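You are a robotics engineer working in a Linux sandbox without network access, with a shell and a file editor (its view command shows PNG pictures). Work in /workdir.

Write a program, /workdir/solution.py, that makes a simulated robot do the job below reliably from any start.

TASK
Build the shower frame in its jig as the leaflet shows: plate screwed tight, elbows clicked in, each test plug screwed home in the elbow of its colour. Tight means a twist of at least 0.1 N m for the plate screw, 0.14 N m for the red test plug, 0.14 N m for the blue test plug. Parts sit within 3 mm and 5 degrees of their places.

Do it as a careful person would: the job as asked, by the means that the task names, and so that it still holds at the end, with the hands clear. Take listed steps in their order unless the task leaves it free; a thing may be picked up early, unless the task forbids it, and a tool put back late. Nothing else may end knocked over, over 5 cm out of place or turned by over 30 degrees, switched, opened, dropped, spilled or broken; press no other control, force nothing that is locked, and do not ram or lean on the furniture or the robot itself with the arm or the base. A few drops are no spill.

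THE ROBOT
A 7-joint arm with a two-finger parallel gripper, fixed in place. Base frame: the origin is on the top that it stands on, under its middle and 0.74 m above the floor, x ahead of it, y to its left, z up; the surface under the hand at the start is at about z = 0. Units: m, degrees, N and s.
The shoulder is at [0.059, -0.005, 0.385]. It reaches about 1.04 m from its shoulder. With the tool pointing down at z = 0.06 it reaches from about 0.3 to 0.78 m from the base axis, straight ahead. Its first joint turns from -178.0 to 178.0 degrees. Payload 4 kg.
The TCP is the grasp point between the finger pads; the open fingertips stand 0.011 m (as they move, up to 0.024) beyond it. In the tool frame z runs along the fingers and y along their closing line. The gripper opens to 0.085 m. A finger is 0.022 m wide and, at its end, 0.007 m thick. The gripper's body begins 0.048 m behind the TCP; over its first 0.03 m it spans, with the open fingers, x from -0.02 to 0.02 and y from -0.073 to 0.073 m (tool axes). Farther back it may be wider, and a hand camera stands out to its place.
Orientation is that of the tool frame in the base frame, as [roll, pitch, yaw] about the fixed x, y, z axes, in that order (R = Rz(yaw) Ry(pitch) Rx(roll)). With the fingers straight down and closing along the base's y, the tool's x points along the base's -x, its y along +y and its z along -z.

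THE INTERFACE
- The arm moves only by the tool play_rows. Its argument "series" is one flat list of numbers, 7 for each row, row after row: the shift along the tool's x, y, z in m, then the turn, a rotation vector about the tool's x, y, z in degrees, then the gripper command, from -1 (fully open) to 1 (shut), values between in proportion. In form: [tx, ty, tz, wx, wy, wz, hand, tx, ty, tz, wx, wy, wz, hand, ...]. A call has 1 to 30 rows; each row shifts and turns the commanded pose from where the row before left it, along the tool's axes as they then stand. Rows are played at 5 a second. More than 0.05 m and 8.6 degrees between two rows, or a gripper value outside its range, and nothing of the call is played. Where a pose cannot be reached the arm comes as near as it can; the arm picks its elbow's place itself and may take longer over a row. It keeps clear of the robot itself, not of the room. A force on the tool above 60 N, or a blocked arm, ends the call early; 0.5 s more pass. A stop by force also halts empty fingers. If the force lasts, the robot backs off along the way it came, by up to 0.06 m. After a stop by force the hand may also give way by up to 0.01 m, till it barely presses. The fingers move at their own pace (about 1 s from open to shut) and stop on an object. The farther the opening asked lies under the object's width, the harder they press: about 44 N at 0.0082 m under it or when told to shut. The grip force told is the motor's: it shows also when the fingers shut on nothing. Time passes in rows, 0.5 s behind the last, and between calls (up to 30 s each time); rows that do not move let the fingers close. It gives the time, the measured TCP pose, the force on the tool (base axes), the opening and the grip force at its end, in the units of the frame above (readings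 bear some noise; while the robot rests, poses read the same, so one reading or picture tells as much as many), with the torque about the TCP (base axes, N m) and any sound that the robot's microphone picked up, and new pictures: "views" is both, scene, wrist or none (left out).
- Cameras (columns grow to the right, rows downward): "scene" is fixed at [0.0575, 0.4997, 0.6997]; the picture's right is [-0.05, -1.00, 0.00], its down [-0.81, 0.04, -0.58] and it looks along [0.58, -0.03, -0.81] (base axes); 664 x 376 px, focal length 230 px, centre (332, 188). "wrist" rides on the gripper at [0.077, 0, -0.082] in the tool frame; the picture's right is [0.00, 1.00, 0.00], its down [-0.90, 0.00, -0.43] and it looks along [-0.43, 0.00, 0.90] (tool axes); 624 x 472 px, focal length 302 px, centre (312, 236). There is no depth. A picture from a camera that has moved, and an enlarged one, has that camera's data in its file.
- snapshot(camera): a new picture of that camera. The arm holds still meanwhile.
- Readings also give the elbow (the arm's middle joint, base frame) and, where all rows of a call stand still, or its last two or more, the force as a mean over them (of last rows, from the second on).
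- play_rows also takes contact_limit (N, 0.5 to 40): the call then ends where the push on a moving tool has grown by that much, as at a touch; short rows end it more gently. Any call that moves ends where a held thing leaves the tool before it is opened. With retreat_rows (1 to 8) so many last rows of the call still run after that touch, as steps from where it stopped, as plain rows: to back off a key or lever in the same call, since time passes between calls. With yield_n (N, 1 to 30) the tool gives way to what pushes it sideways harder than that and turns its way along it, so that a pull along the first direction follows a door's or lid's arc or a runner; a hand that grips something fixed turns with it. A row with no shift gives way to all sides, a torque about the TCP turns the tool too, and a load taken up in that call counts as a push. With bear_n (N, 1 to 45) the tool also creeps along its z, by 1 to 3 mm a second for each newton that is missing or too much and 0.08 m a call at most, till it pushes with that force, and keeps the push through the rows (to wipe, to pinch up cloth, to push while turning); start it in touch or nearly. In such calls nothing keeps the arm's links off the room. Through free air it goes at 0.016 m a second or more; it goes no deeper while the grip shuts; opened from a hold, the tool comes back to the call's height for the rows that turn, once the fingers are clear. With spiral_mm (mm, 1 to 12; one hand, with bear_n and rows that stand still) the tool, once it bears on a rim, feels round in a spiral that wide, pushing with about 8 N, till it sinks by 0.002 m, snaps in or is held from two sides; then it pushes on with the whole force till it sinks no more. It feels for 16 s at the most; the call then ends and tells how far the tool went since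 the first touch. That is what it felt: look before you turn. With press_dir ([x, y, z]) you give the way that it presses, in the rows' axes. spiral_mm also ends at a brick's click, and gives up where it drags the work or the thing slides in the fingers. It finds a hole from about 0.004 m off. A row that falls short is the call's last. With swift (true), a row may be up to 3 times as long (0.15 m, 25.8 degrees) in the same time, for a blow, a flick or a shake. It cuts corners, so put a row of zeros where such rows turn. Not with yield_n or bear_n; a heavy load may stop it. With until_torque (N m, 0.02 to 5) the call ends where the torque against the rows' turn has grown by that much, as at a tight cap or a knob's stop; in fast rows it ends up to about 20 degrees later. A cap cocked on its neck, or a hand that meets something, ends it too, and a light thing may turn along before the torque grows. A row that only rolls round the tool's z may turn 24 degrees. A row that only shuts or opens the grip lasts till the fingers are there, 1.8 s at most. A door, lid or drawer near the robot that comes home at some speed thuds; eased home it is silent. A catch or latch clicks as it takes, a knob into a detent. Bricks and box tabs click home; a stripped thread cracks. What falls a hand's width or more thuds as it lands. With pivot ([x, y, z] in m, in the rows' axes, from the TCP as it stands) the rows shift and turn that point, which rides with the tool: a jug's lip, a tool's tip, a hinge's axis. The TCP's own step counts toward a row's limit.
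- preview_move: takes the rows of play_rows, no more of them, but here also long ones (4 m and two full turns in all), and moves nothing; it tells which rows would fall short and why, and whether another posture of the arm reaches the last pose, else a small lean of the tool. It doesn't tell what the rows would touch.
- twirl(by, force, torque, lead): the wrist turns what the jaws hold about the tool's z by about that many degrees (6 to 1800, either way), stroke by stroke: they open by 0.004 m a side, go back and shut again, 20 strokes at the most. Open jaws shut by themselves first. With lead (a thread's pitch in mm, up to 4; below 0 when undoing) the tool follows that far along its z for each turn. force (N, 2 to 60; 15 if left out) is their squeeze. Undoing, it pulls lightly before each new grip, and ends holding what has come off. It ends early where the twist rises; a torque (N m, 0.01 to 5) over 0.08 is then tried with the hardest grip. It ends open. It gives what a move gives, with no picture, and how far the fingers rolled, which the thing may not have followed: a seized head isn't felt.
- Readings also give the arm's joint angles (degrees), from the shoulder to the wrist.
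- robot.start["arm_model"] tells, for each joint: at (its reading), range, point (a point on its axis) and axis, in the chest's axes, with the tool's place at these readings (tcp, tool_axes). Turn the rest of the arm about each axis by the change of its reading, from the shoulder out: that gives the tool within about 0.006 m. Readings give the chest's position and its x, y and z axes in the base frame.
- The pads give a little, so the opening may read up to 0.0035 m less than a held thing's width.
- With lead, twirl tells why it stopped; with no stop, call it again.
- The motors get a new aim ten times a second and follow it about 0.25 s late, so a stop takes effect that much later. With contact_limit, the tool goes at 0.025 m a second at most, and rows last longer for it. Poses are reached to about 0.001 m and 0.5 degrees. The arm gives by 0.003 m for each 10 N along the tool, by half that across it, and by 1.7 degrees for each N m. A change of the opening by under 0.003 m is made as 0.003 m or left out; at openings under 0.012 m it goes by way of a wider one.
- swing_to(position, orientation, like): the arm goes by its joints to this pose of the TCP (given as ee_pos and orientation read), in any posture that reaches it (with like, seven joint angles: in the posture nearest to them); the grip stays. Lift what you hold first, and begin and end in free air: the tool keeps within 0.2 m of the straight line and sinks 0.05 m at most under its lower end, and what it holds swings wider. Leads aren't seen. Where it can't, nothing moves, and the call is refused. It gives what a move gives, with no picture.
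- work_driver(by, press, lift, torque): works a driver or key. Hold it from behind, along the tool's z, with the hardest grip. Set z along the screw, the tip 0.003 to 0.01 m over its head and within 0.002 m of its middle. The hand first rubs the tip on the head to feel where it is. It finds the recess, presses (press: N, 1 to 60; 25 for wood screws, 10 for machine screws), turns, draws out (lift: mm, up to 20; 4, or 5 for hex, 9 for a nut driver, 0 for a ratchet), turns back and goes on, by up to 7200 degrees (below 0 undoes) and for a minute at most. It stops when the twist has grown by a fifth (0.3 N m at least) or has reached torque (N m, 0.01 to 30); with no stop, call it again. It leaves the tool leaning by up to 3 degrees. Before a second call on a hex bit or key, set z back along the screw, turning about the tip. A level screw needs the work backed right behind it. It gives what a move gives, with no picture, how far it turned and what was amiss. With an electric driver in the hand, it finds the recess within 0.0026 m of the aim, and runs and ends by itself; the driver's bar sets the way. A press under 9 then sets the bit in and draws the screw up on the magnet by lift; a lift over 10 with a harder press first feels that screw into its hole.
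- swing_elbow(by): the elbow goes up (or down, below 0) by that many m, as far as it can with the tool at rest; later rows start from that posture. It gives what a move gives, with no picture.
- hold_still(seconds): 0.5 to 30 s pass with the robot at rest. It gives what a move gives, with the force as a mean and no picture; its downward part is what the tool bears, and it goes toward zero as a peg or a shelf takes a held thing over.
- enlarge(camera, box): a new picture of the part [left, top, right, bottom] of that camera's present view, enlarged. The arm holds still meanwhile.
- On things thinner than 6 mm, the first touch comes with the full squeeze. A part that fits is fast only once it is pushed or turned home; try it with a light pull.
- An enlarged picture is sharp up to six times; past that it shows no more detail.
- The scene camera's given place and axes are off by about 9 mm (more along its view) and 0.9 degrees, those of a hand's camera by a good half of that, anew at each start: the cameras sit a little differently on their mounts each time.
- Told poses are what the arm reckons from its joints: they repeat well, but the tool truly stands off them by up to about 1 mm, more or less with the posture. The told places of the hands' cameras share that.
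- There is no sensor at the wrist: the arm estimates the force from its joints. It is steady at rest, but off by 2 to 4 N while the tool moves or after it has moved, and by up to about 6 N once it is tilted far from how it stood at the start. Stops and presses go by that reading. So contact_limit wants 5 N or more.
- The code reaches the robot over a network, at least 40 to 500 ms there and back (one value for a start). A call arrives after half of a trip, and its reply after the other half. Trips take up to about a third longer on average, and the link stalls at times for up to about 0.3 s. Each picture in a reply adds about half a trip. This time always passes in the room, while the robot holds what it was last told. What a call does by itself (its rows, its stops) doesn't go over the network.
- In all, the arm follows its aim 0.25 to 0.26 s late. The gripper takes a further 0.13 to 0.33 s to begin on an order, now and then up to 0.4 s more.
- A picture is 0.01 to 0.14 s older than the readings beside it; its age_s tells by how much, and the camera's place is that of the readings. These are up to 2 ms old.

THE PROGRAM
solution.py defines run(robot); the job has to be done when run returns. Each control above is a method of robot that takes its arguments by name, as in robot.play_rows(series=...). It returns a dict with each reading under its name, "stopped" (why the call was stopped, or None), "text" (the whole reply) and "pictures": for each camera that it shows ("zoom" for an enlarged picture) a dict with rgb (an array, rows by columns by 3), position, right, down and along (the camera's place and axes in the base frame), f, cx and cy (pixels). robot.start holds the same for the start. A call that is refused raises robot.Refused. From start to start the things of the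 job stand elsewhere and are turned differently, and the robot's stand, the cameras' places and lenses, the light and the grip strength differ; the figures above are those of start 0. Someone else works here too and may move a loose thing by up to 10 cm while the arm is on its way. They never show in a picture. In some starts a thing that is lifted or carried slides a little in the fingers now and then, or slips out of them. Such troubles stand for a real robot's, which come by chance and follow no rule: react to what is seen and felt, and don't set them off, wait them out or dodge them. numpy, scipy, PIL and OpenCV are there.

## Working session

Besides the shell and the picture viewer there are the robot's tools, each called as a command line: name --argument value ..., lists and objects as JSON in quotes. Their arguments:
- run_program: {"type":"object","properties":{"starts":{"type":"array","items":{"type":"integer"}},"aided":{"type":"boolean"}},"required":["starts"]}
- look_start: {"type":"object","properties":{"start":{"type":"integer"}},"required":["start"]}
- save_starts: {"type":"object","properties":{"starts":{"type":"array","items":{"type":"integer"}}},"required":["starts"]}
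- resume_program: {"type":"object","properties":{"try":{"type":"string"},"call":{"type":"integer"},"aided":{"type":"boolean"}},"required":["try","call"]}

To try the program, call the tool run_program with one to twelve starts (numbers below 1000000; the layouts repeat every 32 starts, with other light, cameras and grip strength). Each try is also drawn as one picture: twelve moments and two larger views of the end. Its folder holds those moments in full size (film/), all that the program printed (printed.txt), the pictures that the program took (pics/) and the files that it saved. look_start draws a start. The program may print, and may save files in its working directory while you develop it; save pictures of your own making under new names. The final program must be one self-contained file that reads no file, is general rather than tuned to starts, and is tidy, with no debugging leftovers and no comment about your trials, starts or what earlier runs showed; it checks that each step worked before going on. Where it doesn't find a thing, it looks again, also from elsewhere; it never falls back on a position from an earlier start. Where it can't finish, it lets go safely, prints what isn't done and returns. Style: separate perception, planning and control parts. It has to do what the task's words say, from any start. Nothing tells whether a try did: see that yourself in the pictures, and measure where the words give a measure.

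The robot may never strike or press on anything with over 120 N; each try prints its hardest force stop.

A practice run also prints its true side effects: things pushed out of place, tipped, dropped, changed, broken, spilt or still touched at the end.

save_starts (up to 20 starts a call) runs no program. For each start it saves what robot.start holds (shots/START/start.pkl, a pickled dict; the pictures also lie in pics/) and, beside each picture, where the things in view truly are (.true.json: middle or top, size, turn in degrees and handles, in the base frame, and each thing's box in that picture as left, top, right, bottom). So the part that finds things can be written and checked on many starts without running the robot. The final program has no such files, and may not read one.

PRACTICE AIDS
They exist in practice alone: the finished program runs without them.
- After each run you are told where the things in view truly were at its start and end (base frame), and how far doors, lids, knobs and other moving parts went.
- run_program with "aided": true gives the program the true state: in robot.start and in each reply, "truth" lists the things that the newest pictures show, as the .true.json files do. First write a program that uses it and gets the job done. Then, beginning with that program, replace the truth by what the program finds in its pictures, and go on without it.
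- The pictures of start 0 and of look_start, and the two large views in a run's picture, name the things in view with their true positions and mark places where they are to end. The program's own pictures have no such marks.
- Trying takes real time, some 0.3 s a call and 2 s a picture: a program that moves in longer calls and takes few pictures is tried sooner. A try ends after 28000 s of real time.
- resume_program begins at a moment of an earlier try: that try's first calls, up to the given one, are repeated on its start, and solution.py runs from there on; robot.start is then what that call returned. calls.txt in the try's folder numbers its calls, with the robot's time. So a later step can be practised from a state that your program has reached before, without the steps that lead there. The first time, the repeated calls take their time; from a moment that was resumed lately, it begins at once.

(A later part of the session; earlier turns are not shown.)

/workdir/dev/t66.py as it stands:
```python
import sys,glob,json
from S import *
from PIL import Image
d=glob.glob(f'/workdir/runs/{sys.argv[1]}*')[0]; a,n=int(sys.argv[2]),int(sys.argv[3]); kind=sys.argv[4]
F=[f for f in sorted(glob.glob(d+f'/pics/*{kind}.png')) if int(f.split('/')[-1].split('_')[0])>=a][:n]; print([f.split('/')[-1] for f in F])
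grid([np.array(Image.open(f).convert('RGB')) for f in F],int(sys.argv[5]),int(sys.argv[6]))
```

```bash
cd /workdir && cat src/60_skills.py
```

```text
# =============================================================================
# Skills: looking, finding, picking up and putting down
# =============================================================================

def count_near(points, point):
    """How many of some points stand for the same small thing as a given one."""
    return sum(np.linalg.norm(other - point) < 8 * MM for other in points)


class Looker:
    """Takes the hand about by free ways and keeps the scene up to date."""

    def __init__(self, robot):
        self.arm, self.camera, self.scene = Arm(robot), Camera(), Scene()
        self.reach = Reach(robot.start)
        self.planner = Planner(self.reach, self.scene)
        self.first_picture = robot.start["pictures"]["wrist"]
        self.load, self.overview = None, []
        self.specks, self.blanks, self.doubts, self.misses = [], [], [], []

    def travel(self, goal):
        """Takes the hand to a pose by a free way."""
        arm, step = self.arm, 0.03 if self.load else 0.042
        for _ in range(6):
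            up, hops, down = self.planner.route(arm.aim, arm.joints, goal, arm.opening, self.load)
            if gap(up[0], up[-1])[0] > self.planner.NO_CLIMB:
                arm.follow(paced(up, step))
                self.check_load()
                continue
            there = all(self.hop(joints) for joints in hops)
            if there and np.any(np.greater(gap(down[0], goal), (0.01 * MM, 0.01))):
                there = arm.follow(paced(down, step), rest=2)
            self.check_load()
            if there:
                return arm.trust_readings()
        raise Trouble(f"the arm didn't get through: {arm.stopped or 'it fell short'}")

    def hop(self, joints):
        """Swings the arm into a posture or, if that is refused, takes the tool along the same way by rows."""
        arm, reach = self.arm, self.reach
        try:
            return arm.swing(reach.pose_of(joints), joints)
        except arm.robot.Refused:
            return arm.follow(paced([arm.aim, *reach.sweep(arm.joints, joints)[1:]], 0.03), rest=2)

    def visit(self, spots):
        """Takes the open hand to the first of some poses to which there is a free way."""
        self.arm.grip(FULL_OPENING)
        for spot in itertools.islice(spots, 8):
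            with contextlib.suppress(NoWay):
                return self.travel(spot)
        raise NoWay("found no place to look from")

    def check_load(self):
        if self.load and self.arm.opening < self.load.width - min(4 * MM, self.load.width / 2):
            thing, hold, _ = self.load
            thing.pose, self.load = self.arm.pose @ hold, None
            thing.pose[2, 3], thing.lost = self.scene.level, True
            raise Trouble(f"the {thing.name} has left the fingers")

    def look(self, point=None, radius=None):
        """A view from where the hand is, enlarged round a point if a radius is given."""
        state = self.arm.pose, self.arm.opening, self.camera, self.load
        box = radius and View(self.first_picture, *state).box_round(point + np.vstack([np.eye(3), -np.eye(3)]) * radius)
        return View(self.arm.picture(box), *state)

    def look_at(self, thing):
        """A view that is enlarged if the thing is small."""
        return self.look() if thing.size > 0.06 else self.look(thing.middle, thing.size / 2 + 8 * MM)

    def look_down_at(self, point, distance, radius=None):
        """A view from about straight over a point."""
        self.visit(self.planner.viewpoints(point, distance, self.arm.aim, self.camera.mount))
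        return self.look(point, radius)

    def sweep(self, azimuths, roll, leans):
        for azimuth, lean in zip(azimuths, itertools.cycle(leans)):
            self.travel(self.reach.polar(0.36, azimuth, 0.36, roll, (lean, -10)))
            self.overview.append(self.look())

    def overlook(self):
        """Sweeps the camera over the whole bench, there and back."""
        scene, self.overview = self.scene, []
        self.arm.grip(FULL_OPENING)
        self.sweep((80, 50, 20, -10), 90, (18, 0))
        jig = scene.jig.pose
        if jig is None:
            matches = scene.chart(self.overview).match(scene.jig.pattern, scene.jig.yaws, scene.vacant, 1)
            jig = matches[0][1] if matches else np.eye(4)
        ahead = heading(jig[:3, 0])
        self.sweep(np.arange(-40, ahead - 71, -30), 90, (0,))
        self.sweep(np.linspace(ahead - 75, min(ahead + 78, 85), 6), -90, (-18, -18, 0, -18, -8, -8))
        return self.overview

    def survey(self):
        """Calibrates the camera and finds the jig and the kit."""
        arm, scene = self.arm, self.scene
        arm.move(shift(z=max(0, 0.36 - arm.pose[2, 3])) @ arm.pose)
        self.overlook()
        scene.level = self.camera.calibrate(self.overview)
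        chart = scene.chart(self.overview)
        if not scene.search(chart, scene.jig):
            raise Trouble("can't find the jig")
        for thing in scene.things:
            if thing.pattern and thing.pose is None:
                scene.search(chart, thing)
        self.specks = scene.specks(chart)[:8]
        if all(stud.pose is not None for stud in scene.studs):
            scene.studs.sort(key=lambda stud: stud.pose[:3, 3] @ scene.jig.pose[:3, 1])

    def views_round(self, point, distance, count=3, apart=15, radius=None, taken=()):
        """Views of a spot from a few sides, which lie so many degrees apart and from those already taken."""
        views, mount = [], self.camera.mount
        self.arm.grip(FULL_OPENING)
        for spot in self.planner.viewpoints(point, distance, self.arm.aim, mount):
            eye = (spot @ mount)[:3, 3]
            if all(angle_between(eye - point, view.pose[:3, 3] - point) > apart for view in [*taken, *views]):
                with contextlib.suppress(NoWay):
                    self.travel(spot)
                    views.append(self.look(point, radius))
            if len(views) == count:
                break
        if not views:
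            raise NoWay("found no place to look from")
        return views

    def hunt(self, thing):
        """Finds a thing that isn't where it was, or whose place isn't known."""
        last, near = thing.pose, None if thing.pose is None else thing.middle
        thing.pose = None
        try:
            found = self.hunt_screw(thing, near) if thing in self.scene.screws else self.hunt_part(thing, near, last)
        finally:
            thing.lost = thing.pose is None
            thing.pose = last if thing.lost else thing.pose
        if not found:
            raise Trouble(f"can't find the {thing.name}")
        self.misses = []

    def look_round(self, thing):
        """Sees whether the loose things near one still lie where they did, and finds those that don't."""
        others = [other for other in self.scene.loose_near(thing, 0.2) if not other.lost]
        view = self.look_down_at(thing.middle, 0.33) if others else None
        for other in others:
            found = fit(other.shape, other.pose, [view], (3 * MM, 3 * MM, 0, 0, 0, 2), self.scene.bodies(other))
            if found.count > 50 and found.support < 0.7 * other.sure:
                with contextlib.suppress(Trouble):
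                    self.hunt(other)

    def hunt_part(self, thing, near, last):
        """Looks round a point and then all over the bench: for the thing on its foot, and else on any side."""
        scene = self.scene
        for centre, span in [(near, 0.25)] * (near is not None) + [(scene.jig.pose[:3, 3], 0.7)]:
            views = self.views_round(centre, 0.36, 4) if centre is near else self.overlook()
            if scene.search(scene.chart(views, centre[:2], (span + 0.1, span + 0.1)), thing, 0.68 * (thing.colours is not None)):
                return True
            if centre is near and scene.search_from(views, thing, [last], 0.72):
                return True
            spots = [] if thing.colours is None else [scene.guess(views, thing, centre[:2], span, self.misses)]
            if spots and centre is near and np.linalg.norm((spots[0] - near)[:2]) > 0.05:
                spots.append(scene.ground(near + 0.2 * EZ) + 0.02 * EZ)
            for spot in spots:
                with contextlib.suppress(NoWay):
                    views = self.views_round(spot, 0.19 + 0.45 * thing.size, 5, 28)
                    if scene.search_anyhow(views, thing, spot[:2], 0.06 + 0.6 * thing.size):
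                        return True
                self.misses.append(spot)
        return False

    def screw_places(self, near):
        """Points at which a screw may lie: round the point where it was, then all over the bench."""
        scene = self.scene

        def fresh(views, counts, *area):
            points = []
            for height, count in zip(LEDGES, counts):
                specks = scene.specks(scene.chart(views, *area, height=height))
                points += [point for point in specks if not count_near(self.blanks, point)][:count]
            return points

        if near is not None:
            yield scene.ground(near + 0.2 * EZ)
            points = fresh(self.views_round(near, 0.27), (6, 5, 3), near[:2], (0.2, 0.2))
            yield from sorted(points, key=lambda point: np.linalg.norm((point - near)[:2]))
        while self.specks:
            yield self.specks.pop(0)
        yield from fresh(self.overlook(), (8, 3, 2))

    def check_place(self, screw, point):
        """Takes a close look at a point, and from two more sides at what seems to be a screw. Tells how well one shows."""
        with contextlib.suppress(NoWay):
            if self.scene.bears(point[None])[0]:
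                view = self.look_down_at(point, 0.17, 0.025)
                if self.scene.search_screw(screw, point, [view]):
                    return self.refit(screw, self.views_round(screw.middle, 0.17, 2, 20, 0.025, [view]), 2, 1.5, tilt=8)
        return 0

    def hunt_screw(self, screw, near):
        """Takes the first screw that shows plainly; if none does, the best of the doubtful ones that is least tried."""
        doubtful = []
        for point in self.screw_places(near):
            merit = self.check_place(screw, point)
            if merit > 0.55:
                return True
            if merit > screw.sure:
                doubtful.append((merit - 0.2 * count_near(self.doubts, screw.middle), len(doubtful), screw.pose))
            else:
                self.blanks.append(point)
            screw.pose = None
        if doubtful:
            screw.pose = max(doubtful)[2]
            self.doubts.append(screw.middle)
        return bool(doubtful)

    def refit(self, thing, views, reach, height=1.0, frame=None, tilt=0.0):
        """Corrects a thing's pose, which may be off by reach and height millimetres. Tells how well it showed; 0 if not."""
        others = self.scene.bodies(thing, self.load and self.load.thing)
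        slack = (reach * MM, reach * MM, height * MM, tilt, tilt, min(15, np.degrees(2 * reach * MM / thing.size)))
        found = fit(thing.shape, thing.pose, views, slack, others, shift(*thing.middle) if frame is None else frame)
        if found.support > thing.sure and found.count > 30:
            thing.pose = found.pose
            return found.merit
        return 0

    def sight(self, thing, tool):
        """Views a thing from near, if it can be done with the hand turned like the given tool pose."""
        distance, mount = 0.15 + 0.5 * thing.size, self.camera.mount
        spots = [shift(*(thing.middle - apply(tool, mount[:3, 3] + scale * distance * turn(EY, -22)[:3, 2]))) @ tool
                 for scale in (1, 1.15, 0.9, 1.4)]
        self.visit(spot for spot in itertools.chain(spots, self.planner.viewpoints(thing.middle, distance, tool, mount))
                   if self.planner.effort(spot) < 2.5 and self.planner.clearance(spot, FULL_OPENING) > 0.015
                   and not (thing in self.scene.screws and self.scene.hides(thing.middle, apply(spot, mount[:3, 3]), thing)))
        return self.look_at(thing)


class Handler(Looker):
    """Picks things up and sets them down."""

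    def fetch(self, thing, grasps, seats, **how):
        """Takes a thing up for one of the seats, by way of free bench if it lies badly. Returns that seat's number."""
        planner, screw = self.planner, thing in self.scene.screws
        for moved in range(4):
            if thing.pose is None or thing.lost:
                self.hunt(thing)
            self.look_round(thing)
            if planner.choose(thing, grasps, seats, 3 if screw and not moved else np.inf):
                break
            way = planner.way_to_turn(thing, grasps[0], seats[0][:3, 3]) if screw else planner.way_to_clear(thing)
            if way:
                self.relocate(thing, *way, **how)
            else:
                self.make_room(thing)
        return self.pick(thing, grasps, seats, **how)

    def relocate(self, thing, grasps, spots, **how):
        self.set_down(spots[self.pick(thing, grasps, spots, **how)])

    def make_room(self, thing):
        """Takes away a loose part that hems a thing in, or else drags the thing into the open."""
        scene = self.scene
        for other in scene.loose_near(thing, 0.05):
            way = other not in (scene.stand, scene.driver) and not other.lost and self.planner.way_to_clear(other)
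            if way:
                self.relocate(other, *way)
                return self.hunt(other)
        self.drag(thing)

    def drag(self, thing):
        """Slides a hemmed-in part into the open under the tips of the shut fingers, if it still lies there."""
        arm, thing.lost = self.arm, True
        if self.refit(thing, self.views_round(thing.middle, 0.17 + 0.45 * thing.size, 2, 25), 6, 1.5):
            tool, slide = self.planner.way_to_drag(thing)
            arm.grip(0)
            self.travel(shift(z=0.03) @ tool)
            if not arm.move(shift(z=-6 * MM) @ tool, 0.002, contact_limit=6):
                arm.move(slide @ arm.aim, 0.003, bear_n=8, press_dir=(-tool[2, :3]).tolist())
                arm.aim, thing.pose = arm.pose, slide @ thing.pose
            arm.move(shift(z=0.035) @ arm.aim, 0.01)

    def approach(self, thing, grasps, seats):
        """Brings the open fingers over a thing, looking as they go. Returns the grasp, the seat and the way left."""
        def plan():
            choice = self.planner.choose(thing, grasps, seats)
            if choice is None:
                thing.lost = thing in self.scene.screws
                raise Trouble(f"found no way to take the {thing.name}")
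            return choice

        for _ in range(3):
            if thing.pose is None or thing.lost:
                self.hunt(thing)
            tilt = 4.0 * (thing not in self.scene.screws and thing.size < 0.1 and angle_between(thing.pose[:3, 2], EZ) > 5)
            thing.lost = not self.refit(thing, [self.sight(thing, plan()[0].on(thing))], 8, 1.5, tilt=tilt)
            if thing.lost:
                continue
            grasp, seat, opening = plan()
            tool, body = grasp.on(thing), apply(thing.pose, thing.shape.probes)
            near = body[np.linalg.norm(body - tool[:3, 3], axis=1) < 0.12]
            rise = (near[:, 2].max() + 0.012 - apply(tool, hand_shape(round(opening, 3)).probes)[:, 2].min()) * way_out(tool)
            self.arm.grip(opening)
            self.planner.failed.append(tool)
            self.travel(shift(*rise) @ tool)
            view = self.look_at(thing)
            thing.lost = not (self.refit(thing, [view], 3, tilt=tilt) or self.scene.hides(thing.middle, view.pose[:3, 3], thing))
            if not thing.lost:
                return grasp, seat, rise
        raise Trouble(f"the {thing.name} isn't where it was seen")

    def pick(self, thing, grasps, seats, feel=False, height=0.012):
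        """Takes a thing up so that it can go on one of the seats. Returns that seat's number.

        With feel, the fingertips go down till they touch what the thing lies on.
        """
        arm = self.arm
        grasp, seat, rise = self.approach(thing, grasps, seats)
        tool = grasp.on(thing)
        arm.settle(shift(*rise) @ tool)
        if arm.move(shift(z=4 * MM * feel) @ tool, 0.005, contact_limit=9) and feel:
            arm.move(shift(z=-3 * MM) @ tool, 0.0015, contact_limit=6)
            thing.pose[2, 3] += np.clip((arm.pose - tool)[2, 3], -1.5 * MM, 1.5 * MM)
        if (arm.pose - tool)[2, 3] > 3 * MM:
            raise Trouble(f"the fingers met something on their way down to the {thing.name}")
        self.lift(thing, grasp, height)
        self.planner.failed.pop()
        self.blanks = []
        return [other is seat for other in seats].index(True)

    def lift(self, thing, grasp, height):
        """Shuts the fingers on a thing, raises it a little and sees how it sits."""
        arm = self.arm
        arm.grip(0)
        tumbled = thing not in self.scene.screws and angle_between(thing.pose[:3, 2], EZ) > 15
        wider = 2 * MM + 3 * MM * tumbled + 0.035 * abs(grasp.askew[1, 2])
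        if not (3 * MM < arm.opening if grasp.rough else -4 * MM < arm.opening - grasp.width < wider):
            thing.lost = tumbled or thing in self.scene.screws
            raise Trouble(f"the fingers closed to {arm.opening / MM:.0f} mm on the {thing.name}")
        width = 6 * MM if grasp.rough else min(arm.opening, grasp.width)
        self.load = Load(thing, grasp.askew @ inv(arm.pose) @ thing.pose, width)
        arm.move(shift(z=height) @ arm.aim, 0.008, rest=1)
        if not grasp.rough:
            self.weigh_up(self.look_at_load())

    def look_at_load(self):
        self.check_load()
        self.load.thing.pose = self.arm.pose @ self.load.hold
        return self.look_at(self.load.thing)

    def weigh_up(self, view):
        """Sees how the load sits in the fingers, where it may have slid."""
        thing, hold, width = self.load
        pads = view.tool @ shift(z=fingertip(view.opening) - min(0.01, width / 3))

        def settled(pose, slide, sag):
            return fit(thing.shape, pose, [view], (slide, 1.5 * MM, slide, 1.5, sag, 1.5), frame=pads)

        found = settled(view.tool @ hold, MM, 1.5)
        slid = settled(settled(view.tool @ hold, 2.5 * MM if thing.size < 0.03 else 14 * MM, 10).pose, MM, 1.5)
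        found = slid if slid.support > found.support + (0.15 if thing.size < 0.03 else 0.03) else found
        if found.support < thing.sure:
            raise Trouble(f"can't make out the {thing.name} in the fingers")
        self.load = Load(thing, inv(view.tool) @ found.pose, width)

    def straighten(self, tip):
        """Takes a round load to hang along the fingers, its tip where it was seen, if it nearly does."""
        hold = self.load.hold
        if angle_between(hold[:3, 2], -EZ) < 4:
            straight = tool_down((0, 0, 0), heading(hold[:3, 0]))
            self.load = self.load._replace(hold=shift(*(apply(hold, tip) - apply(straight, tip))) @ straight)

    def line_up(self, seat, height, guides, peeks=()):
        """Brings the load to a height over seat(), which follows the guides as they are seen again."""
        views = []
        for peek in peeks:
            spots = [shift(*np.multiply(peek, scale)) @ shift(z=height) @ seat() @ inv(self.load.hold)
                     for scale in (1, 0.7, 0.4)]
            for spot in [spot for spot in spots if self.planner.is_free([spot, spot], 0.015, self.arm.opening, self.load)][:1]:
                self.travel(spot)
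                views.append(self.look())
        self.travel(shift(z=height) @ seat() @ inv(self.load.hold))
        views.append(self.look_at_load())
        self.weigh_up(views[-1])
        for guide in guides:
            known = guide.pose
            if self.refit(guide, views, 2, frame=seat() if len(guides) == 1 else None) < 0.25:
                guide.pose = known

    def lower(self, seat, entry, offsets, force=10, above=1.5 * MM, beyond=2.5 * MM):
        """Sets the load on its seat, slowly from the entry height on. Returns the seat as it was felt.

        Where the load is pushed aside on its way it follows that push; where it meets a rim it tries beside it.
        """
        arm, offsets, followed = self.arm, list(offsets), 0
        place = seat @ shift(*(np.array(offsets.pop(0)) * MM))
        while True:
            tool = place @ inv(self.load.hold)
            arm.settle(shift(z=entry) @ tool)
            arm.move(shift(z=-beyond) @ tool, 0.002, contact_limit=force)
            self.check_load()
            left = arm.pose @ self.load.hold - place
            if left[2, 3] < above:
                return place
            if np.hypot(*left[:2, 3]) > 0.9 * MM and followed < 3:
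                place, followed = shift(*(1.3 * left[:2, 3])) @ place, followed + 1
            elif offsets:
                place = seat @ shift(*(np.array(offsets.pop(0)) * MM))
            else:
                raise Trouble(f"the {self.load.thing.name} stays {left[2, 3] / MM:.0f} mm over its seat")

    def let_go(self, spare=4 * MM, rise=0.05):
        """Opens the fingers and rises clear of the load."""
        arm, (thing, hold, _) = self.arm, self.load
        thing.pose, self.load = arm.pose @ hold, None
        arm.grip(min(FULL_OPENING, max(arm.opening + 2 * spare + 2 * MM, 13 * MM)))
        arm.move(shift(*rise * way_out(arm.aim)) @ arm.aim, 0.02, rest=1)

    def put_aside(self):
        """Sets the load down on free bench or, if there is no way there, on what lies under it."""
        thing, hold, width = self.load
        thing.pose = self.arm.pose @ hold
        for spot in self.planner.places_to_release(thing, Grasp(inv(hold), width, (), 0)):
            with contextlib.suppress(NoWay):
                return self.set_down(spot)
        self.sink()
        self.planner.failed.append(thing.pose @ inv(hold))

    def set_down(self, spot):
        self.travel(shift(z=0.02) @ spot @ inv(self.load.hold))
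        self.sink()

    def sink(self):
        """Lowers the load till it touches, and lets it go."""
        arm, (thing, hold, _) = self.arm, self.load
        height = apply(arm.aim @ hold, thing.shape.probes)[:, 2].min() - self.scene.level
        arm.move(shift(z=-height - 4 * MM) @ arm.aim, 0.003, contact_limit=7)
        self.check_load()
        self.let_go()
        thing.lost = thing not in self.scene.screws

    def press_down(self, tool, opening, height, done):
        """Comes down from a height and presses with the fingertips, harder and harder till done() is true."""
        arm = self.arm
        arm.grip(opening)
        self.travel(shift(z=height) @ tool)
        arm.settle(shift(z=height - 2 * MM) @ tool)
        if not arm.move(shift(z=-5 * MM) @ tool, 0.002, contact_limit=6):
            for force in (25, 35, 45):
                if not done():
                    arm.bear(force)
            if not done():
                arm.move(shift(z=-2.5 * MM) @ arm.aim, 0.001, rest=2)
            arm.bear(2)
        arm.move(shift(z=0.03 + height) @ arm.aim, 0.01)
        return done()
```

```bash
cd /workdir && cat src/70_job.py
```

```text
# =============================================================================
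# The job, in the leaflet's order
# =============================================================================

SCREW_TWIST, PLUG_TWIST = 0.1, 0.3
SCREW_OPENING = 15 * MM


def either_way(pose):
    return [pose, pose @ turn(EZ, 180)]


def round_about(*radii):
    """Offsets at which to try for a hole: the middle, and then rings round it."""
    return [(0, 0)] + [(radius * np.cos(angle), radius * np.sin(angle)) for ring, radius in enumerate(radii)
                       for angle in np.linspace(0, 2 * np.pi, 5 + 3 * ring)[:-1] + ring]


class Builder(Handler):
    """The steps of the job. Each starts with an empty hand and may be begun anew after a Trouble."""

    def install(self, thing, grasps, seats, guides, height, entry, tries, peeks=(), snug=None, above=1.5 * MM):
        """Takes a part to one of its seats() and sees that it sits there."""
        number = self.fetch(thing, grasps, seats())
        self.line_up(lambda: seats()[number], height, guides, peeks)
        place = self.lower(seats()[number], entry, tries, above=above)
        if snug is not None:
            self.arm.move(shift(*snug) @ place @ inv(self.load.hold), 0.002)
        self.let_go()
        thing.pose = place
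        if not self.sits(thing):
            raise Trouble(f"the {thing.name} doesn't sit in its place")

    def sits(self, thing):
        """Whether a part is seen level and at its height, close to where it should be."""
        place = thing.pose
        thing.lost = not self.refit(thing, self.views_round(thing.middle, 0.15 + 0.5 * thing.size, 2, 25), 4, 3, tilt=1.5)
        off = apply(thing.pose, thing.shape.probes) - apply(place, thing.shape.probes)
        thing.lost |= off[:, 2].max() > 5.5 * MM or np.hypot(*off.mean(0)[:2]) > 4 * MM
        if not thing.lost:
            thing.pose = flat(*thing.pose[:2, 3], place[2, 3], heading(thing.pose[:3, 0]))
        return not thing.lost

    def fit_stud(self, stud, side):
        jig = self.scene.jig
        self.install(stud, stud_grasps(), lambda: either_way(jig.pose @ shift(0, side * 135 * MM, 15 * MM)),
                     [jig], 0.04, 0.022, round_about(1.5), [jig.pose[:3, 1] * -side * 0.065 + (0, 0, 0.015)],
                     snug=jig.pose[:3, :3] @ (1.6, 1.6, 0) * MM, above=3 * MM)

    def fit_noggin(self, noggin, side):
        scene = self.scene

        def seats():
            ends = []
            for stud in scene.studs:
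                far = np.sign(stud.pose[:3, 0] @ scene.jig.pose[:3, 0])
                ends.append(apply(stud.pose, (far * side * 60 * MM, 0, 31 * MM)))
            return either_way(flat(*np.mean(ends, axis=0), heading(ends[1] - ends[0])))

        tries = [(x, 0) for x in (0, 0.6, -0.6, 1.2, -1.2, 1.8, -1.8)]
        peeks = [scene.jig.pose[:3, 1] * s * 0.09 + (0, 0, 0.03) for s in SIDES]
        self.install(noggin, noggin_grasps(noggin.shape), seats, scene.studs, 0.045, 0.035, tries, peeks, above=7 * MM)

    def plate_seat(self):
        scene = self.scene
        return min(either_way(scene.drilled_noggin.pose @ shift(z=32 * MM)),
                   key=lambda pose: pose[:3, 0] @ scene.jig.pose[:3, 1])

    def fit_plate(self):
        scene = self.scene
        self.install(scene.plate, plate_grasps(), lambda: [self.plate_seat()], [scene.drilled_noggin], 0.02, 0.005,
                     [(0, 0)], [scene.jig.pose[:3, 0] * -0.06 + (0, 0, 0.03)], above=3.5 * MM)

    def plate_error(self):
        """Looks at the plate on its noggin. Returns how far it lies off its seat, and by what angle."""
        plate = self.scene.plate
        plate.pose = flat(*plate.pose[:2, 3], self.plate_seat()[2, 3], heading(plate.pose[:3, 0]))
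        views = [self.look_down_at(plate.middle, 0.22)]
        if not (self.refit(plate, views, 4, 0) or self.refit(plate, self.views_round(plate.middle, 0.25), 9, 0)):
            self.hunt(plate)
        self.refit(self.scene.drilled_noggin, views, 2, 0)
        return gap(plate.pose, self.plate_seat())

    def square_plate(self):
        """Sees that the loose plate lies square over its holes; if it doesn't, slides it there."""
        arm, plate = self.arm, self.scene.plate
        for tries in range(4):
            distance, angle = self.plate_error()
            seat = self.plate_seat()
            if distance < 1.3 * MM and angle < 0.7 or tries == 3:
                break
            if distance > 0.02 or angle > 25 or angle_between(plate.pose[:3, 2], EZ) > 3:
                self.fit_plate()
                continue
            grasp = min(pinches([(0, 0, 3, 0, 0)], 52), key=lambda grasp: self.reach.strain(seat @ grasp.tool))
            tool = flat(*plate.pose[:2, 3], seat[2, 3], heading(plate.pose[:3, 0])) @ grasp.tool
            arm.grip(66 * MM)
            self.travel(shift(z=0.03) @ tool)
            arm.settle(shift(z=0.02) @ tool)
            if arm.move(tool, 0.004, contact_limit=8):
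                arm.grip(0)
                arm.move(seat @ grasp.tool, 0.001, rest=1)
                arm.grip(66 * MM)
                plate.pose = seat
            arm.move(shift(z=0.04) @ arm.aim, 0.015)
        if distance > 2.5 * MM or angle > 2:
            raise Trouble("the mixer plate lies askew")

    def stand_screw(self, screw):
        """Takes a lying screw slantwise and lets it down into a hole of the stand."""
        stand = self.scene.stand

        def seats():
            return [stand.pose @ flat(x * MM, 0, 28 * MM, yaw) for x in (-22, 22) for yaw in range(0, 360, 15)]

        if stand.pose is None or not self.refit(stand, [self.look_down_at(stand.middle, 0.18)], 4):
            self.hunt(stand)
        number = self.fetch(screw, slanted_screw_grasps(), seats(), feel=True)
        self.line_up(lambda: seats()[number], 8 * MM, [stand])
        seat = seats()[number]
        tips = apply(seat @ inv(self.load.hold), hand_shape(0.011).probes)[:, 2].min() - stand.pose[2, 3] - 15 * MM
        self.lower(shift(z=-tips) @ seat, 6 * MM + tips, round_about(1.6, 3), 6, 2.5 * MM)
        self.let_go(3 * MM)
        screw.pose = flat(*seat[:2, 3], stand.pose[2, 3] + 23 * MM, 0)

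    def insert_screw(self, screw, side):
        """Takes a screw by way of the stand and lets it down through the plate into its insert."""
        for each in self.scene.screws:
            if each.pose is None or each is screw and screw.lost:
                self.hunt(each)
        if angle_between(screw.pose[:3, 2], EZ) > 30:
            self.stand_screw(screw)
        self.square_plate()
        mouth = self.plate_seat() @ shift(side * 25 * MM)
        found = fit(bore_shape(), mouth, [self.look_down_at(mouth[:3, 3], 0.15, 0.01)], (2 * MM, 2 * MM, 0, 0, 0, 0))
        if found.support < 0.4:
            raise Trouble("the insert doesn't show through the plate's hole")
        seat = found.pose @ shift(z=9 * MM)
        for spin in (0, 30, -30, 60, -60, 90):
            screw.pose = flat(*screw.pose[:3, 3], heading(mouth[:3, 0]) + spin)
            if self.planner.choose(screw, upright_screw_grasps(), [seat]):
                break
        else:
            self.drag(screw)
            raise Trouble(f"the {screw.name} stood where the fingers don't get round it")
        self.pick(screw, upright_screw_grasps(), [seat], height=0.014)
        self.line_up(lambda: seat, 0.016, [])
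        self.straighten((0, 0, -0.016))
        self.lower(seat, 0.014, round_about(1.4, 2.6), 6, 2.5 * MM)
        self.let_go(2 * MM, 0.016)
        screw.pose = seat
        if not self.refit(screw, [self.look_at(screw)], 1.5, 3):
            screw.lost = True
            raise Trouble(f"the {screw.name} doesn't stand in its insert")

    def hover_over(self, thing, opening, height, roll):
        """Brings the fingers over the axis of a screw or plug, turned back by roll for a stroke."""
        self.arm.grip(opening)
        self.travel(tool_down(thing.pose[:3, 3] + height * EZ, self.reach.azimuth(thing.pose[:3, 3]) + roll))

    def reach_round(self, screw, roll):
        """Lowers the open fingers round a screw's head till they touch the plate. Returns the hand's yaw and height."""
        arm, tips = self.arm, fingertip(SCREW_OPENING)
        self.hover_over(screw, SCREW_OPENING, 0.04, roll)
        if not self.refit(screw, [self.look_at(screw)], 2, 3):
            raise Trouble(f"the {screw.name} doesn't show in its insert")
        yaw, plate = heading(arm.aim[:3, 0]), self.plate_seat()[2, 3] + 3 * MM
        arm.settle(tool_down((*screw.pose[:2, 3], screw.pose[2, 3] + 6 * MM + tips), yaw))
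        arm.move(tool_down((*screw.pose[:2, 3], plate - 4 * MM + tips), yaw), 0.0015, contact_limit=6)
        if abs(arm.pose[2, 3] - tips - plate) > 2 * MM:
            raise Trouble(f"the fingers don't get down round the {screw.name}")
        return yaw, arm.pose[2, 3]

    def turn_screw(self, screw, tight):
        """Turns a screw by its head till that is just over the plate, or else on till the pads slide round it."""
        arm, (yaw, touch) = self.arm, self.reach_round(screw, 110)
        plate, before, stuck = touch - fingertip(SCREW_OPENING), None, 0

        def stroke(degrees, rate, clear, **options):
            arm.move(tool_down((*screw.pose[:2, 3], touch + clear), yaw), 0.002, rest=1)
            arm.trust_readings()
            arm.grip(0)
            through = arm.roll(degrees, rate, **options)
            held = arm.opening > 9 * MM
            if not held:
                arm.move(shift(z=4 * MM) @ arm.aim, 0.002)
            arm.grip(SCREW_OPENING)
            arm.roll(-((yaw - heading(arm.aim[:3, 0]) + 30) % 360 - 30), rest=1)
            return held, through

        for _ in range(24):
            left = screw.pose[2, 3] - plate
            if left < 1.3 * MM and not tight:
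                return arm.move(shift(z=0.04) @ arm.aim, 0.01)
            degrees = 225 if left > 1.3 * MM else 135
            clear = max(left - 2.5 * MM, 0.25 * MM + min(degrees / 330 * MM, max(left, 0)))
            held, _ = stroke(degrees, 22.5 if left > 1.3 * MM else 15, 0.2 * MM if stuck else clear)
            view = self.look_at(screw)
            if not (self.refit(screw, [view], 0.4, 2) or self.refit(screw, [view], 1.5, 1)):
                raise Trouble(f"the {screw.name} doesn't show in its insert")
            still = before is not None and looks_the_same(before, view, apply(screw.pose, (0, 0, 4 * MM)), 2.8 * MM)
            before, stuck = view, stuck + held if still else 0
            if stuck == 2:
                break
        if stuck < 2 or screw.pose[2, 3] - plate > 1.5 * MM:
            raise Trouble(f"the {screw.name} doesn't go home")
        felt = 0
        for _ in range(8):
            stroke(24, 3, 0)
            felt += stroke(20, 4, 0.2 * MM, until_torque=SCREW_TWIST) == (True, False)
            if felt == 2:
                return arm.move(shift(z=0.04) @ arm.aim, 0.01)
        raise Trouble(f"the {screw.name} is home, but its twist wasn't felt")

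    def slacken(self, screw):
        """Undoes a screw by a third of a turn."""
        arm, (yaw, touch) = self.arm, self.reach_round(screw, -20)
        arm.move(tool_down((*screw.pose[:2, 3], touch + 0.3 * MM), yaw), 0.002, rest=1)
        arm.grip(0)
        arm.roll(-120, 10)
        arm.grip(SCREW_OPENING)
        arm.move(shift(z=0.04) @ arm.aim, 0.01)

    def clamp_plate(self, screw):
        """Squares the plate and tightens a screw on it. If the plate creeps round meanwhile, does that again."""
        for tries in range(3):
            if tries:
                self.slacken(screw)
            self.square_plate()
            self.turn_screw(screw, True)
            if self.plate_error()[1] < 1:
                return

    def elbow_seat(self, colour):
        scene = self.scene
        ring = apply(scene.plate.pose, ((75 if colour == "blue" else -75) * MM, 0, 3 * MM))
        clip = min(apply(scene.clip_noggin.pose, [(s * 75 * MM, 0, 0) for s in SIDES]),
                   key=lambda point: np.linalg.norm(point - ring))
        return flat(*ring, heading(clip - ring))

    def lay_elbow(self, colour):
        """Lays an elbow with its foot in the ring of its colour and its pipe in the clip."""
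        scene = self.scene
        views = self.views_round(apply(self.elbow_seat(colour), (0.05, 0, 0)), 0.24, 2)
        for guide in (scene.plate, scene.clip_noggin):
            if not self.refit(guide, views, 4, 0):
                raise Trouble(f"the {guide.name} doesn't show in its place")
        self.install(scene.elbows[colour], elbow_grasps(), lambda: [shift(z=MM) @ self.elbow_seat(colour)], [],
                     0.03, 0.014, round_about(1.2))

    def click_in(self, colour):
        """Presses on an elbow's socket, or beside it if the plug is in it, till it snaps."""
        arm, elbow = self.arm, self.scene.elbows[colour]
        spot, opening, height = (0, 0, 40 * MM), 19 * MM, 0.012
        if self.scene.plugs[colour].riding:
            spot, opening, height = (36 * MM, 0, 23 * MM), 0, 0.07
        yaw = heading(elbow.pose[:3, 0]) + 180 if opening == 0 else self.reach.azimuth(elbow.pose[:3, 3])
        arm.heard = []
        return self.press_down(tool_down(apply(elbow.pose, spot) + fingertip(opening) * EZ, yaw), opening, height,
                               lambda: "snap" in arm.heard)

    def fit_elbow(self, colour):
        self.lay_elbow(colour)
        if not self.click_in(colour):
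            raise Trouble(f"the {colour} elbow didn't click")

    def set_plug(self, colour):
        """Stands a plug in the thread of its elbow."""
        scene, plug, elbow = self.scene, self.scene.plugs[colour], self.scene.elbows[colour]
        if not self.refit(elbow, [self.look_down_at(elbow.pose[:3, 3] + 0.03 * EZ, 0.19)], 3, 0):
            raise Trouble(f"the {elbow.name} doesn't show in its place")
        seats = [flat(*elbow.pose[:2, 3], elbow.pose[2, 3] + 33 * MM, yaw) for yaw in range(0, 360, 30)]
        seat = seats[self.fetch(plug, plug_grasps(), seats)]
        self.line_up(lambda: seat, 0.02, [])
        self.lower(shift(z=2.5 * MM) @ seat, 9 * MM, round_about(1.2, 2.4), 6, 2.5 * MM, 0)
        self.let_go()
        plug.pose = seat
        plug.lost = not self.refit(plug, [self.look_at(plug)], 1.5, 3)
        if plug.lost:
            raise Trouble(f"the {plug.name} doesn't stand in its elbow")

    def find_plug(self, colour):
        """Sees how a plug stands in its elbow, whichever way it is turned."""
        plug, elbow = self.scene.plugs[colour], self.scene.elbows[colour]
        views = self.views_round(elbow.pose[:3, 3] + 0.05 * EZ, 0.19, 2)
        found = max((fit(plug.shape, shift(z=30 * MM) @ elbow.pose @ turn(EZ, spin), views, (2 * MM, 2 * MM, 3 * MM, 0, 0, 14),
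                         self.scene.bodies(plug)) for spin in plug.spins), key=lambda found: found.merit)
        if found.merit < plug.sure:
            raise Trouble(f"the {plug.name} doesn't show in its elbow")
        plug.pose = flat(*found.pose[:3, 3], heading(found.pose[:3, 0]))

    def tighten_plug(self, colour):
        """Turns a plug with the fingers loose round its wing, like a spanner, till the wing pries them apart."""
        arm, plug, elbow = self.arm, self.scene.plugs[colour], self.scene.elbows[colour]
        out, tight, opening = self.reach.azimuth(plug.pose[:3, 3]), False, 13.5 * MM

        def pries():
            arm.roll(-6)
            for _ in range(8):
                arm.roll(2.5, rest=1)
                if arm.opening > opening + 2.2 * MM:
                    return True
            return False

        for _ in range(16):
            self.secure(colour)
            self.hover_over(plug, opening, 0.07, 50 + wrap(heading(plug.pose[:3, 0]) - out - 50, 180))
            if not self.refit(plug, [self.look_at(plug)], 1.5, 1.5):
                self.find_plug(colour)
                continue
            left = plug.pose[2, 3] - elbow.pose[2, 3] - 27.5 * MM
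            if tight and left < 2 * MM:
                return
            yaw = heading(arm.aim[:3, 0]) + wrap(heading(plug.pose[:3, 0]) - heading(arm.aim[:3, 0]), 180)
            tool = tool_down(plug.pose[:3, 3] + (20 * MM + fingertip(opening)) * EZ, yaw)
            arm.settle(shift(z=0.02) @ tool)
            if not arm.move(tool, 0.005, contact_limit=6):
                arm.move(shift(z=0.025) @ arm.aim, 0.01)
                self.find_plug(colour)
                continue
            through = arm.roll(min(190, wrap(yaw - out) + 130), 6.5 if left < 1.8 * MM else 15, until_torque=PLUG_TWIST)
            tight = (not through or arm.opening > opening + 1.5 * MM) and pries()
            turned = max(0, (yaw - heading(arm.pose[:3, 0]) + 20) % 360 - 30 - 6 * tight)
            arm.roll(-10 - 6 * tight)
            arm.grip(2 * opening)
            arm.move(shift(z=0.025) @ arm.aim, 0.01)
            plug.pose = plug.pose @ turn(EZ, -turned) @ shift(z=-turned / 360 * 1.8 * MM)
        raise Trouble(f"the {plug.name} doesn't go home")

    def secure(self, colour):
        """Clicks an elbow in again, with its plug, if it was heard to pop out."""
        plug, elbow = self.scene.plugs[colour], self.scene.elbows[colour]
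        plug.riding |= [sound for sound in self.arm.heard if sound in ("pop", "snap")][-1:] == ["pop"]
        if plug.riding and not (self.sits(elbow) and self.click_in(colour)):
            self.fit_elbow(colour)
        plug.riding = False

    def inspect(self):
        """Measures the finished frame against the jig."""
        scene = self.scene
        places = [(scene.studs[0], 0, -135, 15, 0), (scene.studs[1], 0, 135, 15, 0),
                  (scene.drilled_noggin, 60, 0, 46, 90), (scene.clip_noggin, -60, 0, 46, 90), (scene.plate, 60, 0, 78, 90),
                  (scene.elbows["red"], 60, 75, 81, 0), (scene.elbows["blue"], 60, -75, 81, 0)]
        self.arm.grip(FULL_OPENING)
        views = self.views_round(apply(scene.jig.pose, (0, 0, 0.06)), 0.33)
        self.refit(scene.jig, views, 1.5, 0)
        for thing, x, y, z, yaw in places:
            thing.pose[2, 3] = scene.jig.pose[2, 3] + z * MM
            seen = self.refit(thing, views, 4, 0) > 0
            distance, angle = min((gap(thing.pose, place) for place in either_way(scene.jig.pose @ flat(x * MM, y * MM, z * MM, yaw))),
                                  key=lambda both: both[1])
            if not seen or distance > 3 * MM or angle > 5:
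                print(f"the {thing.name} isn't seen in its place" + f": {distance / MM:.1f} mm, {angle:.1f} degrees off" * seen)

    def steps(self):
        scene, partial = self.scene, functools.partial
        return [("survey of the bench", self.survey),
                *[(f"{name} stud in the jig", lambda i=i: self.fit_stud(scene.studs[i], SIDES[i]))
                  for i, name in enumerate(("right", "left"))],
                ("drilled noggin on the studs", partial(self.fit_noggin, scene.drilled_noggin, 1)),
                ("clip noggin on the studs", partial(self.fit_noggin, scene.clip_noggin, -1)),
                ("mixer plate on the drilled noggin", self.fit_plate),
                *[(f"{screw.name} in its insert", partial(self.insert_screw, screw, side))
                  for screw, side in zip(scene.screws, SIDES)],
                *[(f"{screw.name} run down", partial(self.turn_screw, screw, False)) for screw in scene.screws],
                ("mixer plate square and first plate screw tight", partial(self.clamp_plate, scene.screws[0])),
                ("second plate screw tight", partial(self.turn_screw, scene.screws[1], True)),
                *[(f"{colour} elbow clicked in", partial(self.fit_elbow, colour)) for colour in COLOURS],
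                *[step for colour in COLOURS for step in (
                    (f"{colour} test plug in its elbow", partial(self.set_plug, colour)),
                    (f"{colour} test plug tight", partial(self.tighten_plug, colour)))],
                ("inspection of the frame", self.inspect)]

    def free_hand(self):
        """Puts down what the fingers hold, or else lets go and rises a little."""
        arm = self.arm
        if self.load:
            self.put_aside()
        elif arm.pose[2, 3] < 0.17:
            arm.grip(min(FULL_OPENING, max(arm.opening + 5 * MM, 15 * MM)))
            arm.move(shift(*0.04 * way_out(arm.aim)) @ arm.aim, 0.01)

    def withdraw(self):
        self.free_hand()
        self.arm.grip(FULL_OPENING)
        self.travel(self.reach.polar(0.36, self.reach.azimuth(self.arm.aim[:3, 3]), 0.33))

    def attempt(self, name, step):
        """Tries a step a few times. Tells whether it worked."""
        for tries in range(7):
            try:
                if tries:
                    self.free_hand()
                step()
                return True
            except (Trouble, self.arm.robot.Refused) as trouble:
                print(f"{name}: {trouble}")
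        return False


def run(robot):
    builder = Builder(robot)
    steps = builder.steps()
    while steps and builder.attempt(*steps[0]):
        steps.pop(0)
    builder.attempt("hand clear", builder.withdraw)
    print("not done: " + "; ".join(name for name, _ in steps) if steps else "the shower frame is built")
```

```bash
cd /workdir && sed -i "s/sorted(glob.glob(d+f'\/pics\/\*{kind}.png'))/sorted(glob.glob(d+f'\/pics\/*{kind}.png'),key=lambda f:int(f.split('\/')[-1].split('_')[0]))/" dev/t66.py && cd dev && OMP_NUM_THREADS=1 python t66.py 055_start200 215 9 wrist 3 1500; ls ../runs/055_start200* | head -20; ./L 055_start200 212 232 2>/dev/null | cut -c1-200
```

```text
['243_wrist.png', '245_wrist.png', '271_wrist.png', '276_wrist.png', '278_wrist.png', '370_wrist.png', '372_wrist.png', '374_wrist.png', '376_wrist.png']
calls.txt
film
film.png
fit014.pkl
fit015.pkl
fit016.pkl
fit017.pkl
fit018.pkl
fit019.pkl
fit021.pkl
fit022.pkl
fit023.pkl
fit024.pkl
fit025.pkl
fit026.pkl
fit028.pkl
fit029.pkl
fit030.pkl
fit031.pkl
fit032.pkl
```

View /tmp/a.png

```text
read_image /tmp/a.png failed: ret.returncode=1, ret.stderr=b'convert: the picture is 4500x3402 pixels; each side may be at most 4096\n'
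```

```bash
cd /workdir && ls runs/055_start200*/ | grep -v pkl; ls runs/055_start200*/pics | sed 's/\.json//;s/\.png//' | sort -n -u | tr '\n' ' ' | cut -c1-900; cat dev/L; cat dev/hook.py
```

```text
calls.txt
film
film.png
log.txt
pics
printed.txt
solution.py
000_scene 006_wrist 008_wrist 011_wrist 013_wrist 016_wrist 018_wrist 021_wrist 023_wrist 026_wrist 028_wrist 031_wrist 033_wrist 036_wrist 038_wrist 043_wrist 050_wrist 055_wrist 060_wrist 070_wrist 072_wrist 076_wrist 079_wrist 083_wrist 089_wrist 095_wrist 099_wrist 108_wrist 111_wrist 113_wrist 116_wrist 120_wrist 126_wrist 130_wrist 132_wrist 135_wrist 143_wrist 146_wrist 148_wrist 151_wrist 155_wrist 163_wrist 167_wrist 170_wrist 173_wrist 181_wrist 183_wrist 185_wrist 188_wrist 192_wrist 197_wrist 201_wrist 204_wrist 211_wrist 214_wrist 217_zoom 221_zoom 226_zoom 230_zoom 235_zoom 239_zoom 243_wrist 245_wrist 249_zoom 252_zoom 258_zoom 267_zoom 271_wrist 276_wrist 278_wrist 281_zoom 285_zoom 290_zoom 294_zoom 298_zoom 300_zoom 302_zoom 307_zoom 311_zoom 315_zoom 320_zoom 324_zoom 328_zoom 331_zoom 333_zoom 336_zoom 338_zoom 340_zoom 343_zoom 345_zoom 350_zoom 355_zoom 359_zoom 366
#!/bin/bash
# L run from to : compact log
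python3 - "$@" <<'P'
import sys,re,glob
t=open(glob.glob(f'/workdir/runs/{sys.argv[1]}*/log.txt')[0]).read().split('\n'); a,b=sys.argv[2],sys.argv[3] if len(sys.argv)>3 else 'zzz'
on=False
for l in t:
    if l.startswith('=== '+a+' ') or l.startswith('  #'+a[1:]+' ') and a[0]=='c': on=True
    elif l.startswith('=== '+b+' ') or l.startswith('  #'+b[1:]+' ') and b[0]=='c': break
    if on:
        l=re.sub('the force on the tool changed.*got','contact',l); l=l.replace('play_rows','p').replace("'contact_limit': ",'cl').replace(', ',',')
        if len(sys.argv)<=4: l=re.sub(r' q\[.*?\] ez\S+','',l); l=re.sub(r' T\[.*?\]','',l)
        print(l[:420])
P
# ---- development harness (never part of the final program)
import pickle, sys, traceback, os, time, base64, zlib
np.set_printoptions(suppress=True, linewidth=200, precision=2)
RESUME = None
STOP = None
def log(*a):
    with open('log.txt', 'a') as f: f.write(' '.join(map(str, a)) + '\n')
def show(p):
    return f"({p[0,3]*1e3:.1f} {p[1,3]*1e3:.1f} {p[2,3]*1e3:.1f} y{heading(p[:3,0]):.2f} t{angle_between(p[:3,2],EZ):.1f})"
class Spy:
    def __init__(s, robot): s._r = robot; s.start = robot.start; s.Refused = robot.Refused; s.n = 0; s.truth = []
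    def __getattr__(s, name):
        def f(**k):
            s.n += 1
            try: r = getattr(s._r, name)(**k)
            except s.Refused as e: log(f'  #{s.n} {name} REFUSED', k, e); s.n -= 1; raise
            if r.get('truth'): s.truth = r['truth']
            if 'ee_pos' in r:
                o = {a: np.round(b).astype(int).tolist() if a == 'like' else b for a, b in k.items() if a not in ('series', 'position', 'orientation')}
                extra = [l for l in r['text'].splitlines() if l.split(':')[0] not in KNOWN]
                log(f"  #{s.n} {name} {len(k.get('series', []))//7} {o or ''} t{r['time_s']} {np.round(np.array(r['ee_pos'])*1e3,1).tolist()} {r['orientation']} F{r['force']} T{r['torque']} w{r['gripper_width']*1e3:.1f} g{r['gripper_force']:.0f} q{np.round(r['joint angles']).astype(int).tolist()} ez{r['elbow'][2]:.2f}", *extra)
            elif 'heard' in r or 'heard' in r.get('text', ''): log(f'  #{s.n} {name} heard', r.get('heard'))
            return r
        return f
KNOWN = {'stops so far','time_s','ee_pos','orientation','force','mean force','torque','gripper_width','gripper_force','joint angles','elbow','chest position','chest axes',"joints allow a turn about the tool's z of"}
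_fit = fit; FITS = [0]; B = [None]
def fit(shape, pose, views, slack, others=(), frame=None, free=False, effort=9000):
    r = _fit(shape, pose, views, slack, others, frame, free, effort)
    who = sys._getframe(1).f_code.co_name
    if not free and who not in ('<genexpr>', '<listcomp>', 'settled', 'search'):
        name = ([t.name for t in B[0].scene.things if t.shape is shape] + ['?'])[0]
        d = inv(pose) @ r.pose; FITS[0] += 1
        if who == 'look_round': log(f' round {name} s{r.support:.2f} n{r.count}')
        elif len(views) < 5 and r.support > 0.15 or who in ('refit', 'weigh_up'):
            log(f" fit{FITS[0]} {who} {name} s{r.support:.2f} n{r.count} {show(r.pose)} d{d[:3,3]*1e3}{np.degrees(rotvec(d))}")
            pickle.dump((name, pose, r.pose, [(v.picture, v.tool, v.opening, v.load and (v.load.thing.name, v.load.hold)) for v in views], B[0].camera.mount, slack, frame,
                         {t.name: t.pose for t in B[0].scene.things}), open(f'fit{FITS[0]:03d}.pkl', 'wb'))
    return r
_weigh = Handler.weigh_up
def weigh_up(s, view):
    before = s.load.hold
    try: _weigh(s, view)
    finally:
        FITS[0] += 1; t = s.load.thing; d = inv(before) @ s.load.hold; r = _fit(t.shape, view.tool @ s.load.hold, [view], np.zeros(6))
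        log(f" fit{FITS[0]} weigh {t.name} s{r.support:.2f} n{r.count} d{d[:3,3]*1e3}{np.degrees(rotvec(d))}")
        pickle.dump((t.name, view.tool @ before, view.tool @ s.load.hold, [(view.picture, view.tool, view.opening, None)], s.camera.mount, None, None, {}), open(f'fit{FITS[0]:03d}.pkl', 'wb'))
Handler.weigh_up = weigh_up
_print = print
def print(*a): log('!!!', *a); _print(*a)
_same = looks_the_same
def looks_the_same(*a):
    r = _same(*a); log('  same', r); return r
_hunt = Looker.hunt; HUNTS = [0]
def truth_of(spy, thing):
    return [f"{t['name']} {t['centre']} {t['yaw']} t{t['tilt']};" for t in spy.truth if t['name'].split()[-1] in thing.name or 'tail' in t['name'] and 'elbow' in thing.name]
def hunt(s, thing):
    log(' hunt', thing.name, thing.pose is not None and show(thing.pose))
    try: _hunt(s, thing)
    finally: log('  truth', *truth_of(s.arm.robot, thing))
    log(' found', show(thing.pose), 'middle', thing.middle * 1e3)
Looker.hunt = hunt
def dump_views(kind, scene, thing, views, *args):
    args = args[:2]
    HUNTS[0] += 1; log(f'  {kind} hunt{HUNTS[0]:02d}', *args)
    pickle.dump((kind, thing.name, args, [(v.picture, v.tool, v.opening) for v in views], views[0].camera.mount, {t.name: t.pose for t in scene.things},
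                 scene.level, scene.bench_colour, thing.colours, B[0].arm.robot.truth), open(f'hunt{HUNTS[0]:02d}.pkl', 'wb'))
def spy_on(kind):
    old = getattr(Scene, kind)
    def new(s, views, thing, *args):
        dump_views(kind, s, thing, views, *args); t = time.process_time(); r = old(s, views, thing, *args); log('   ->', r, f'cpu {time.process_time() - t:.0f}'); return r
    setattr(Scene, kind, new)
spy_on('guess'); spy_on('search_anyhow')
def save_state(b, spy, i):
    st = dict(n=spy.n, i=i, mount=b.camera.mount, aim=b.arm.aim, order=b.arm.order, reach=b.reach.__dict__,
              things=[(t.name, t.pose, (t.riding, t.lost, t.colours)) for t in b.scene.things], studs=[t.name for t in b.scene.studs],
              scene={k: getattr(b.scene, k) for k in ('level', 'bench_colour')}, lens=b.first_picture, specks=b.specks,
              load=b.load and (b.load.thing.name, b.load.hold, b.load.width),
              overview=[])
    pickle.dump(st, open(f'state{i:02d}.pkl', 'wb'))
def run(robot):
    spy = Spy(robot); first = 0
    if RESUME:
        st = pickle.load(open(RESUME, 'rb'))
        Reach.__init__ = lambda s, start: s.__dict__.update(st['reach'])
        spy.start = dict(robot.start, pictures={'wrist': st['lens']})
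    b = B[0] = Builder(spy)
    if RESUME:
        spy.n, first = st['n'], st['i']; b.camera.mount, b.arm.aim, b.arm.order = st['mount'], st['aim'], st['order']
        by = {t.name: t for t in b.scene.things}
        for n, p, ip in st['things']:
            by[n].pose = p
            if ip: by[n].riding, by[n].lost, by[n].colours = ip
        b.scene.studs = [by[n] for n in st['studs']]; b.scene.__dict__.update(st['scene'])
        b.overview = [View(p, T, w, b.camera) for p, T, w in st['overview']]
        b.specks = st.get('specks', [])
        if st['load']: b.load = Load(by[st['load'][0]], *st['load'][1:])
    try:
        for i, (name, step) in enumerate(b.steps()):
            if i < first: continue
            if i: save_state(b, spy, i)
            if i == STOP: break
            log(f'=== {i} {name} (call {spy.n}, cpu {time.process_time():.0f})'); ok = b.attempt(name, step)
            log(f'  truth', *[f"{t['name']} {t['centre']} {t['yaw']} t{t['tilt']};" for t in spy.truth])
            if not ok: raise Trouble('GAVE UP ' + name)
            if i == 0:
                pickle.dump([(v.picture, v.tool, v.opening) for v in b.overview], open('survey.pkl', 'wb'))
                log('level', b.scene.level, *[f'\n   {t.name} {show(t.pose) if t.pose is not None else None}' for t in b.scene.things])
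        else: save_state(b, spy, i + 1); b.withdraw(); _print('BUILT')
    except Exception:
        save_state(b, spy, 99); log(traceback.format_exc()); print(traceback.format_exc().splitlines()[-1])
```

```bash
cd /workdir/dev && OMP_NUM_THREADS=1 python t66.py 055_start200 225 6 wrist 3 600; ./L 055_start200 c215 c248 | cut -c1-220; cat ../runs/055_start200*/printed.txt | cut -c1-200 | head -30
```

```text
['243_wrist.png', '245_wrist.png', '271_wrist.png', '276_wrist.png', '278_wrist.png', '370_wrist.png']
first plate screw in its insert: the first plate screw has left the fingers
first plate screw in its insert: found no way to take the first plate screw
first plate screw in its insert: found no way to take the first plate screw
first plate screw in its insert: can't find the first plate screw
first plate screw in its insert: can't find the first plate screw
first plate screw in its insert: found no way to take the first plate screw
first plate screw in its insert: can't find the first plate screw
<run_path>.Trouble: GAVE UP first plate screw in its insert
```

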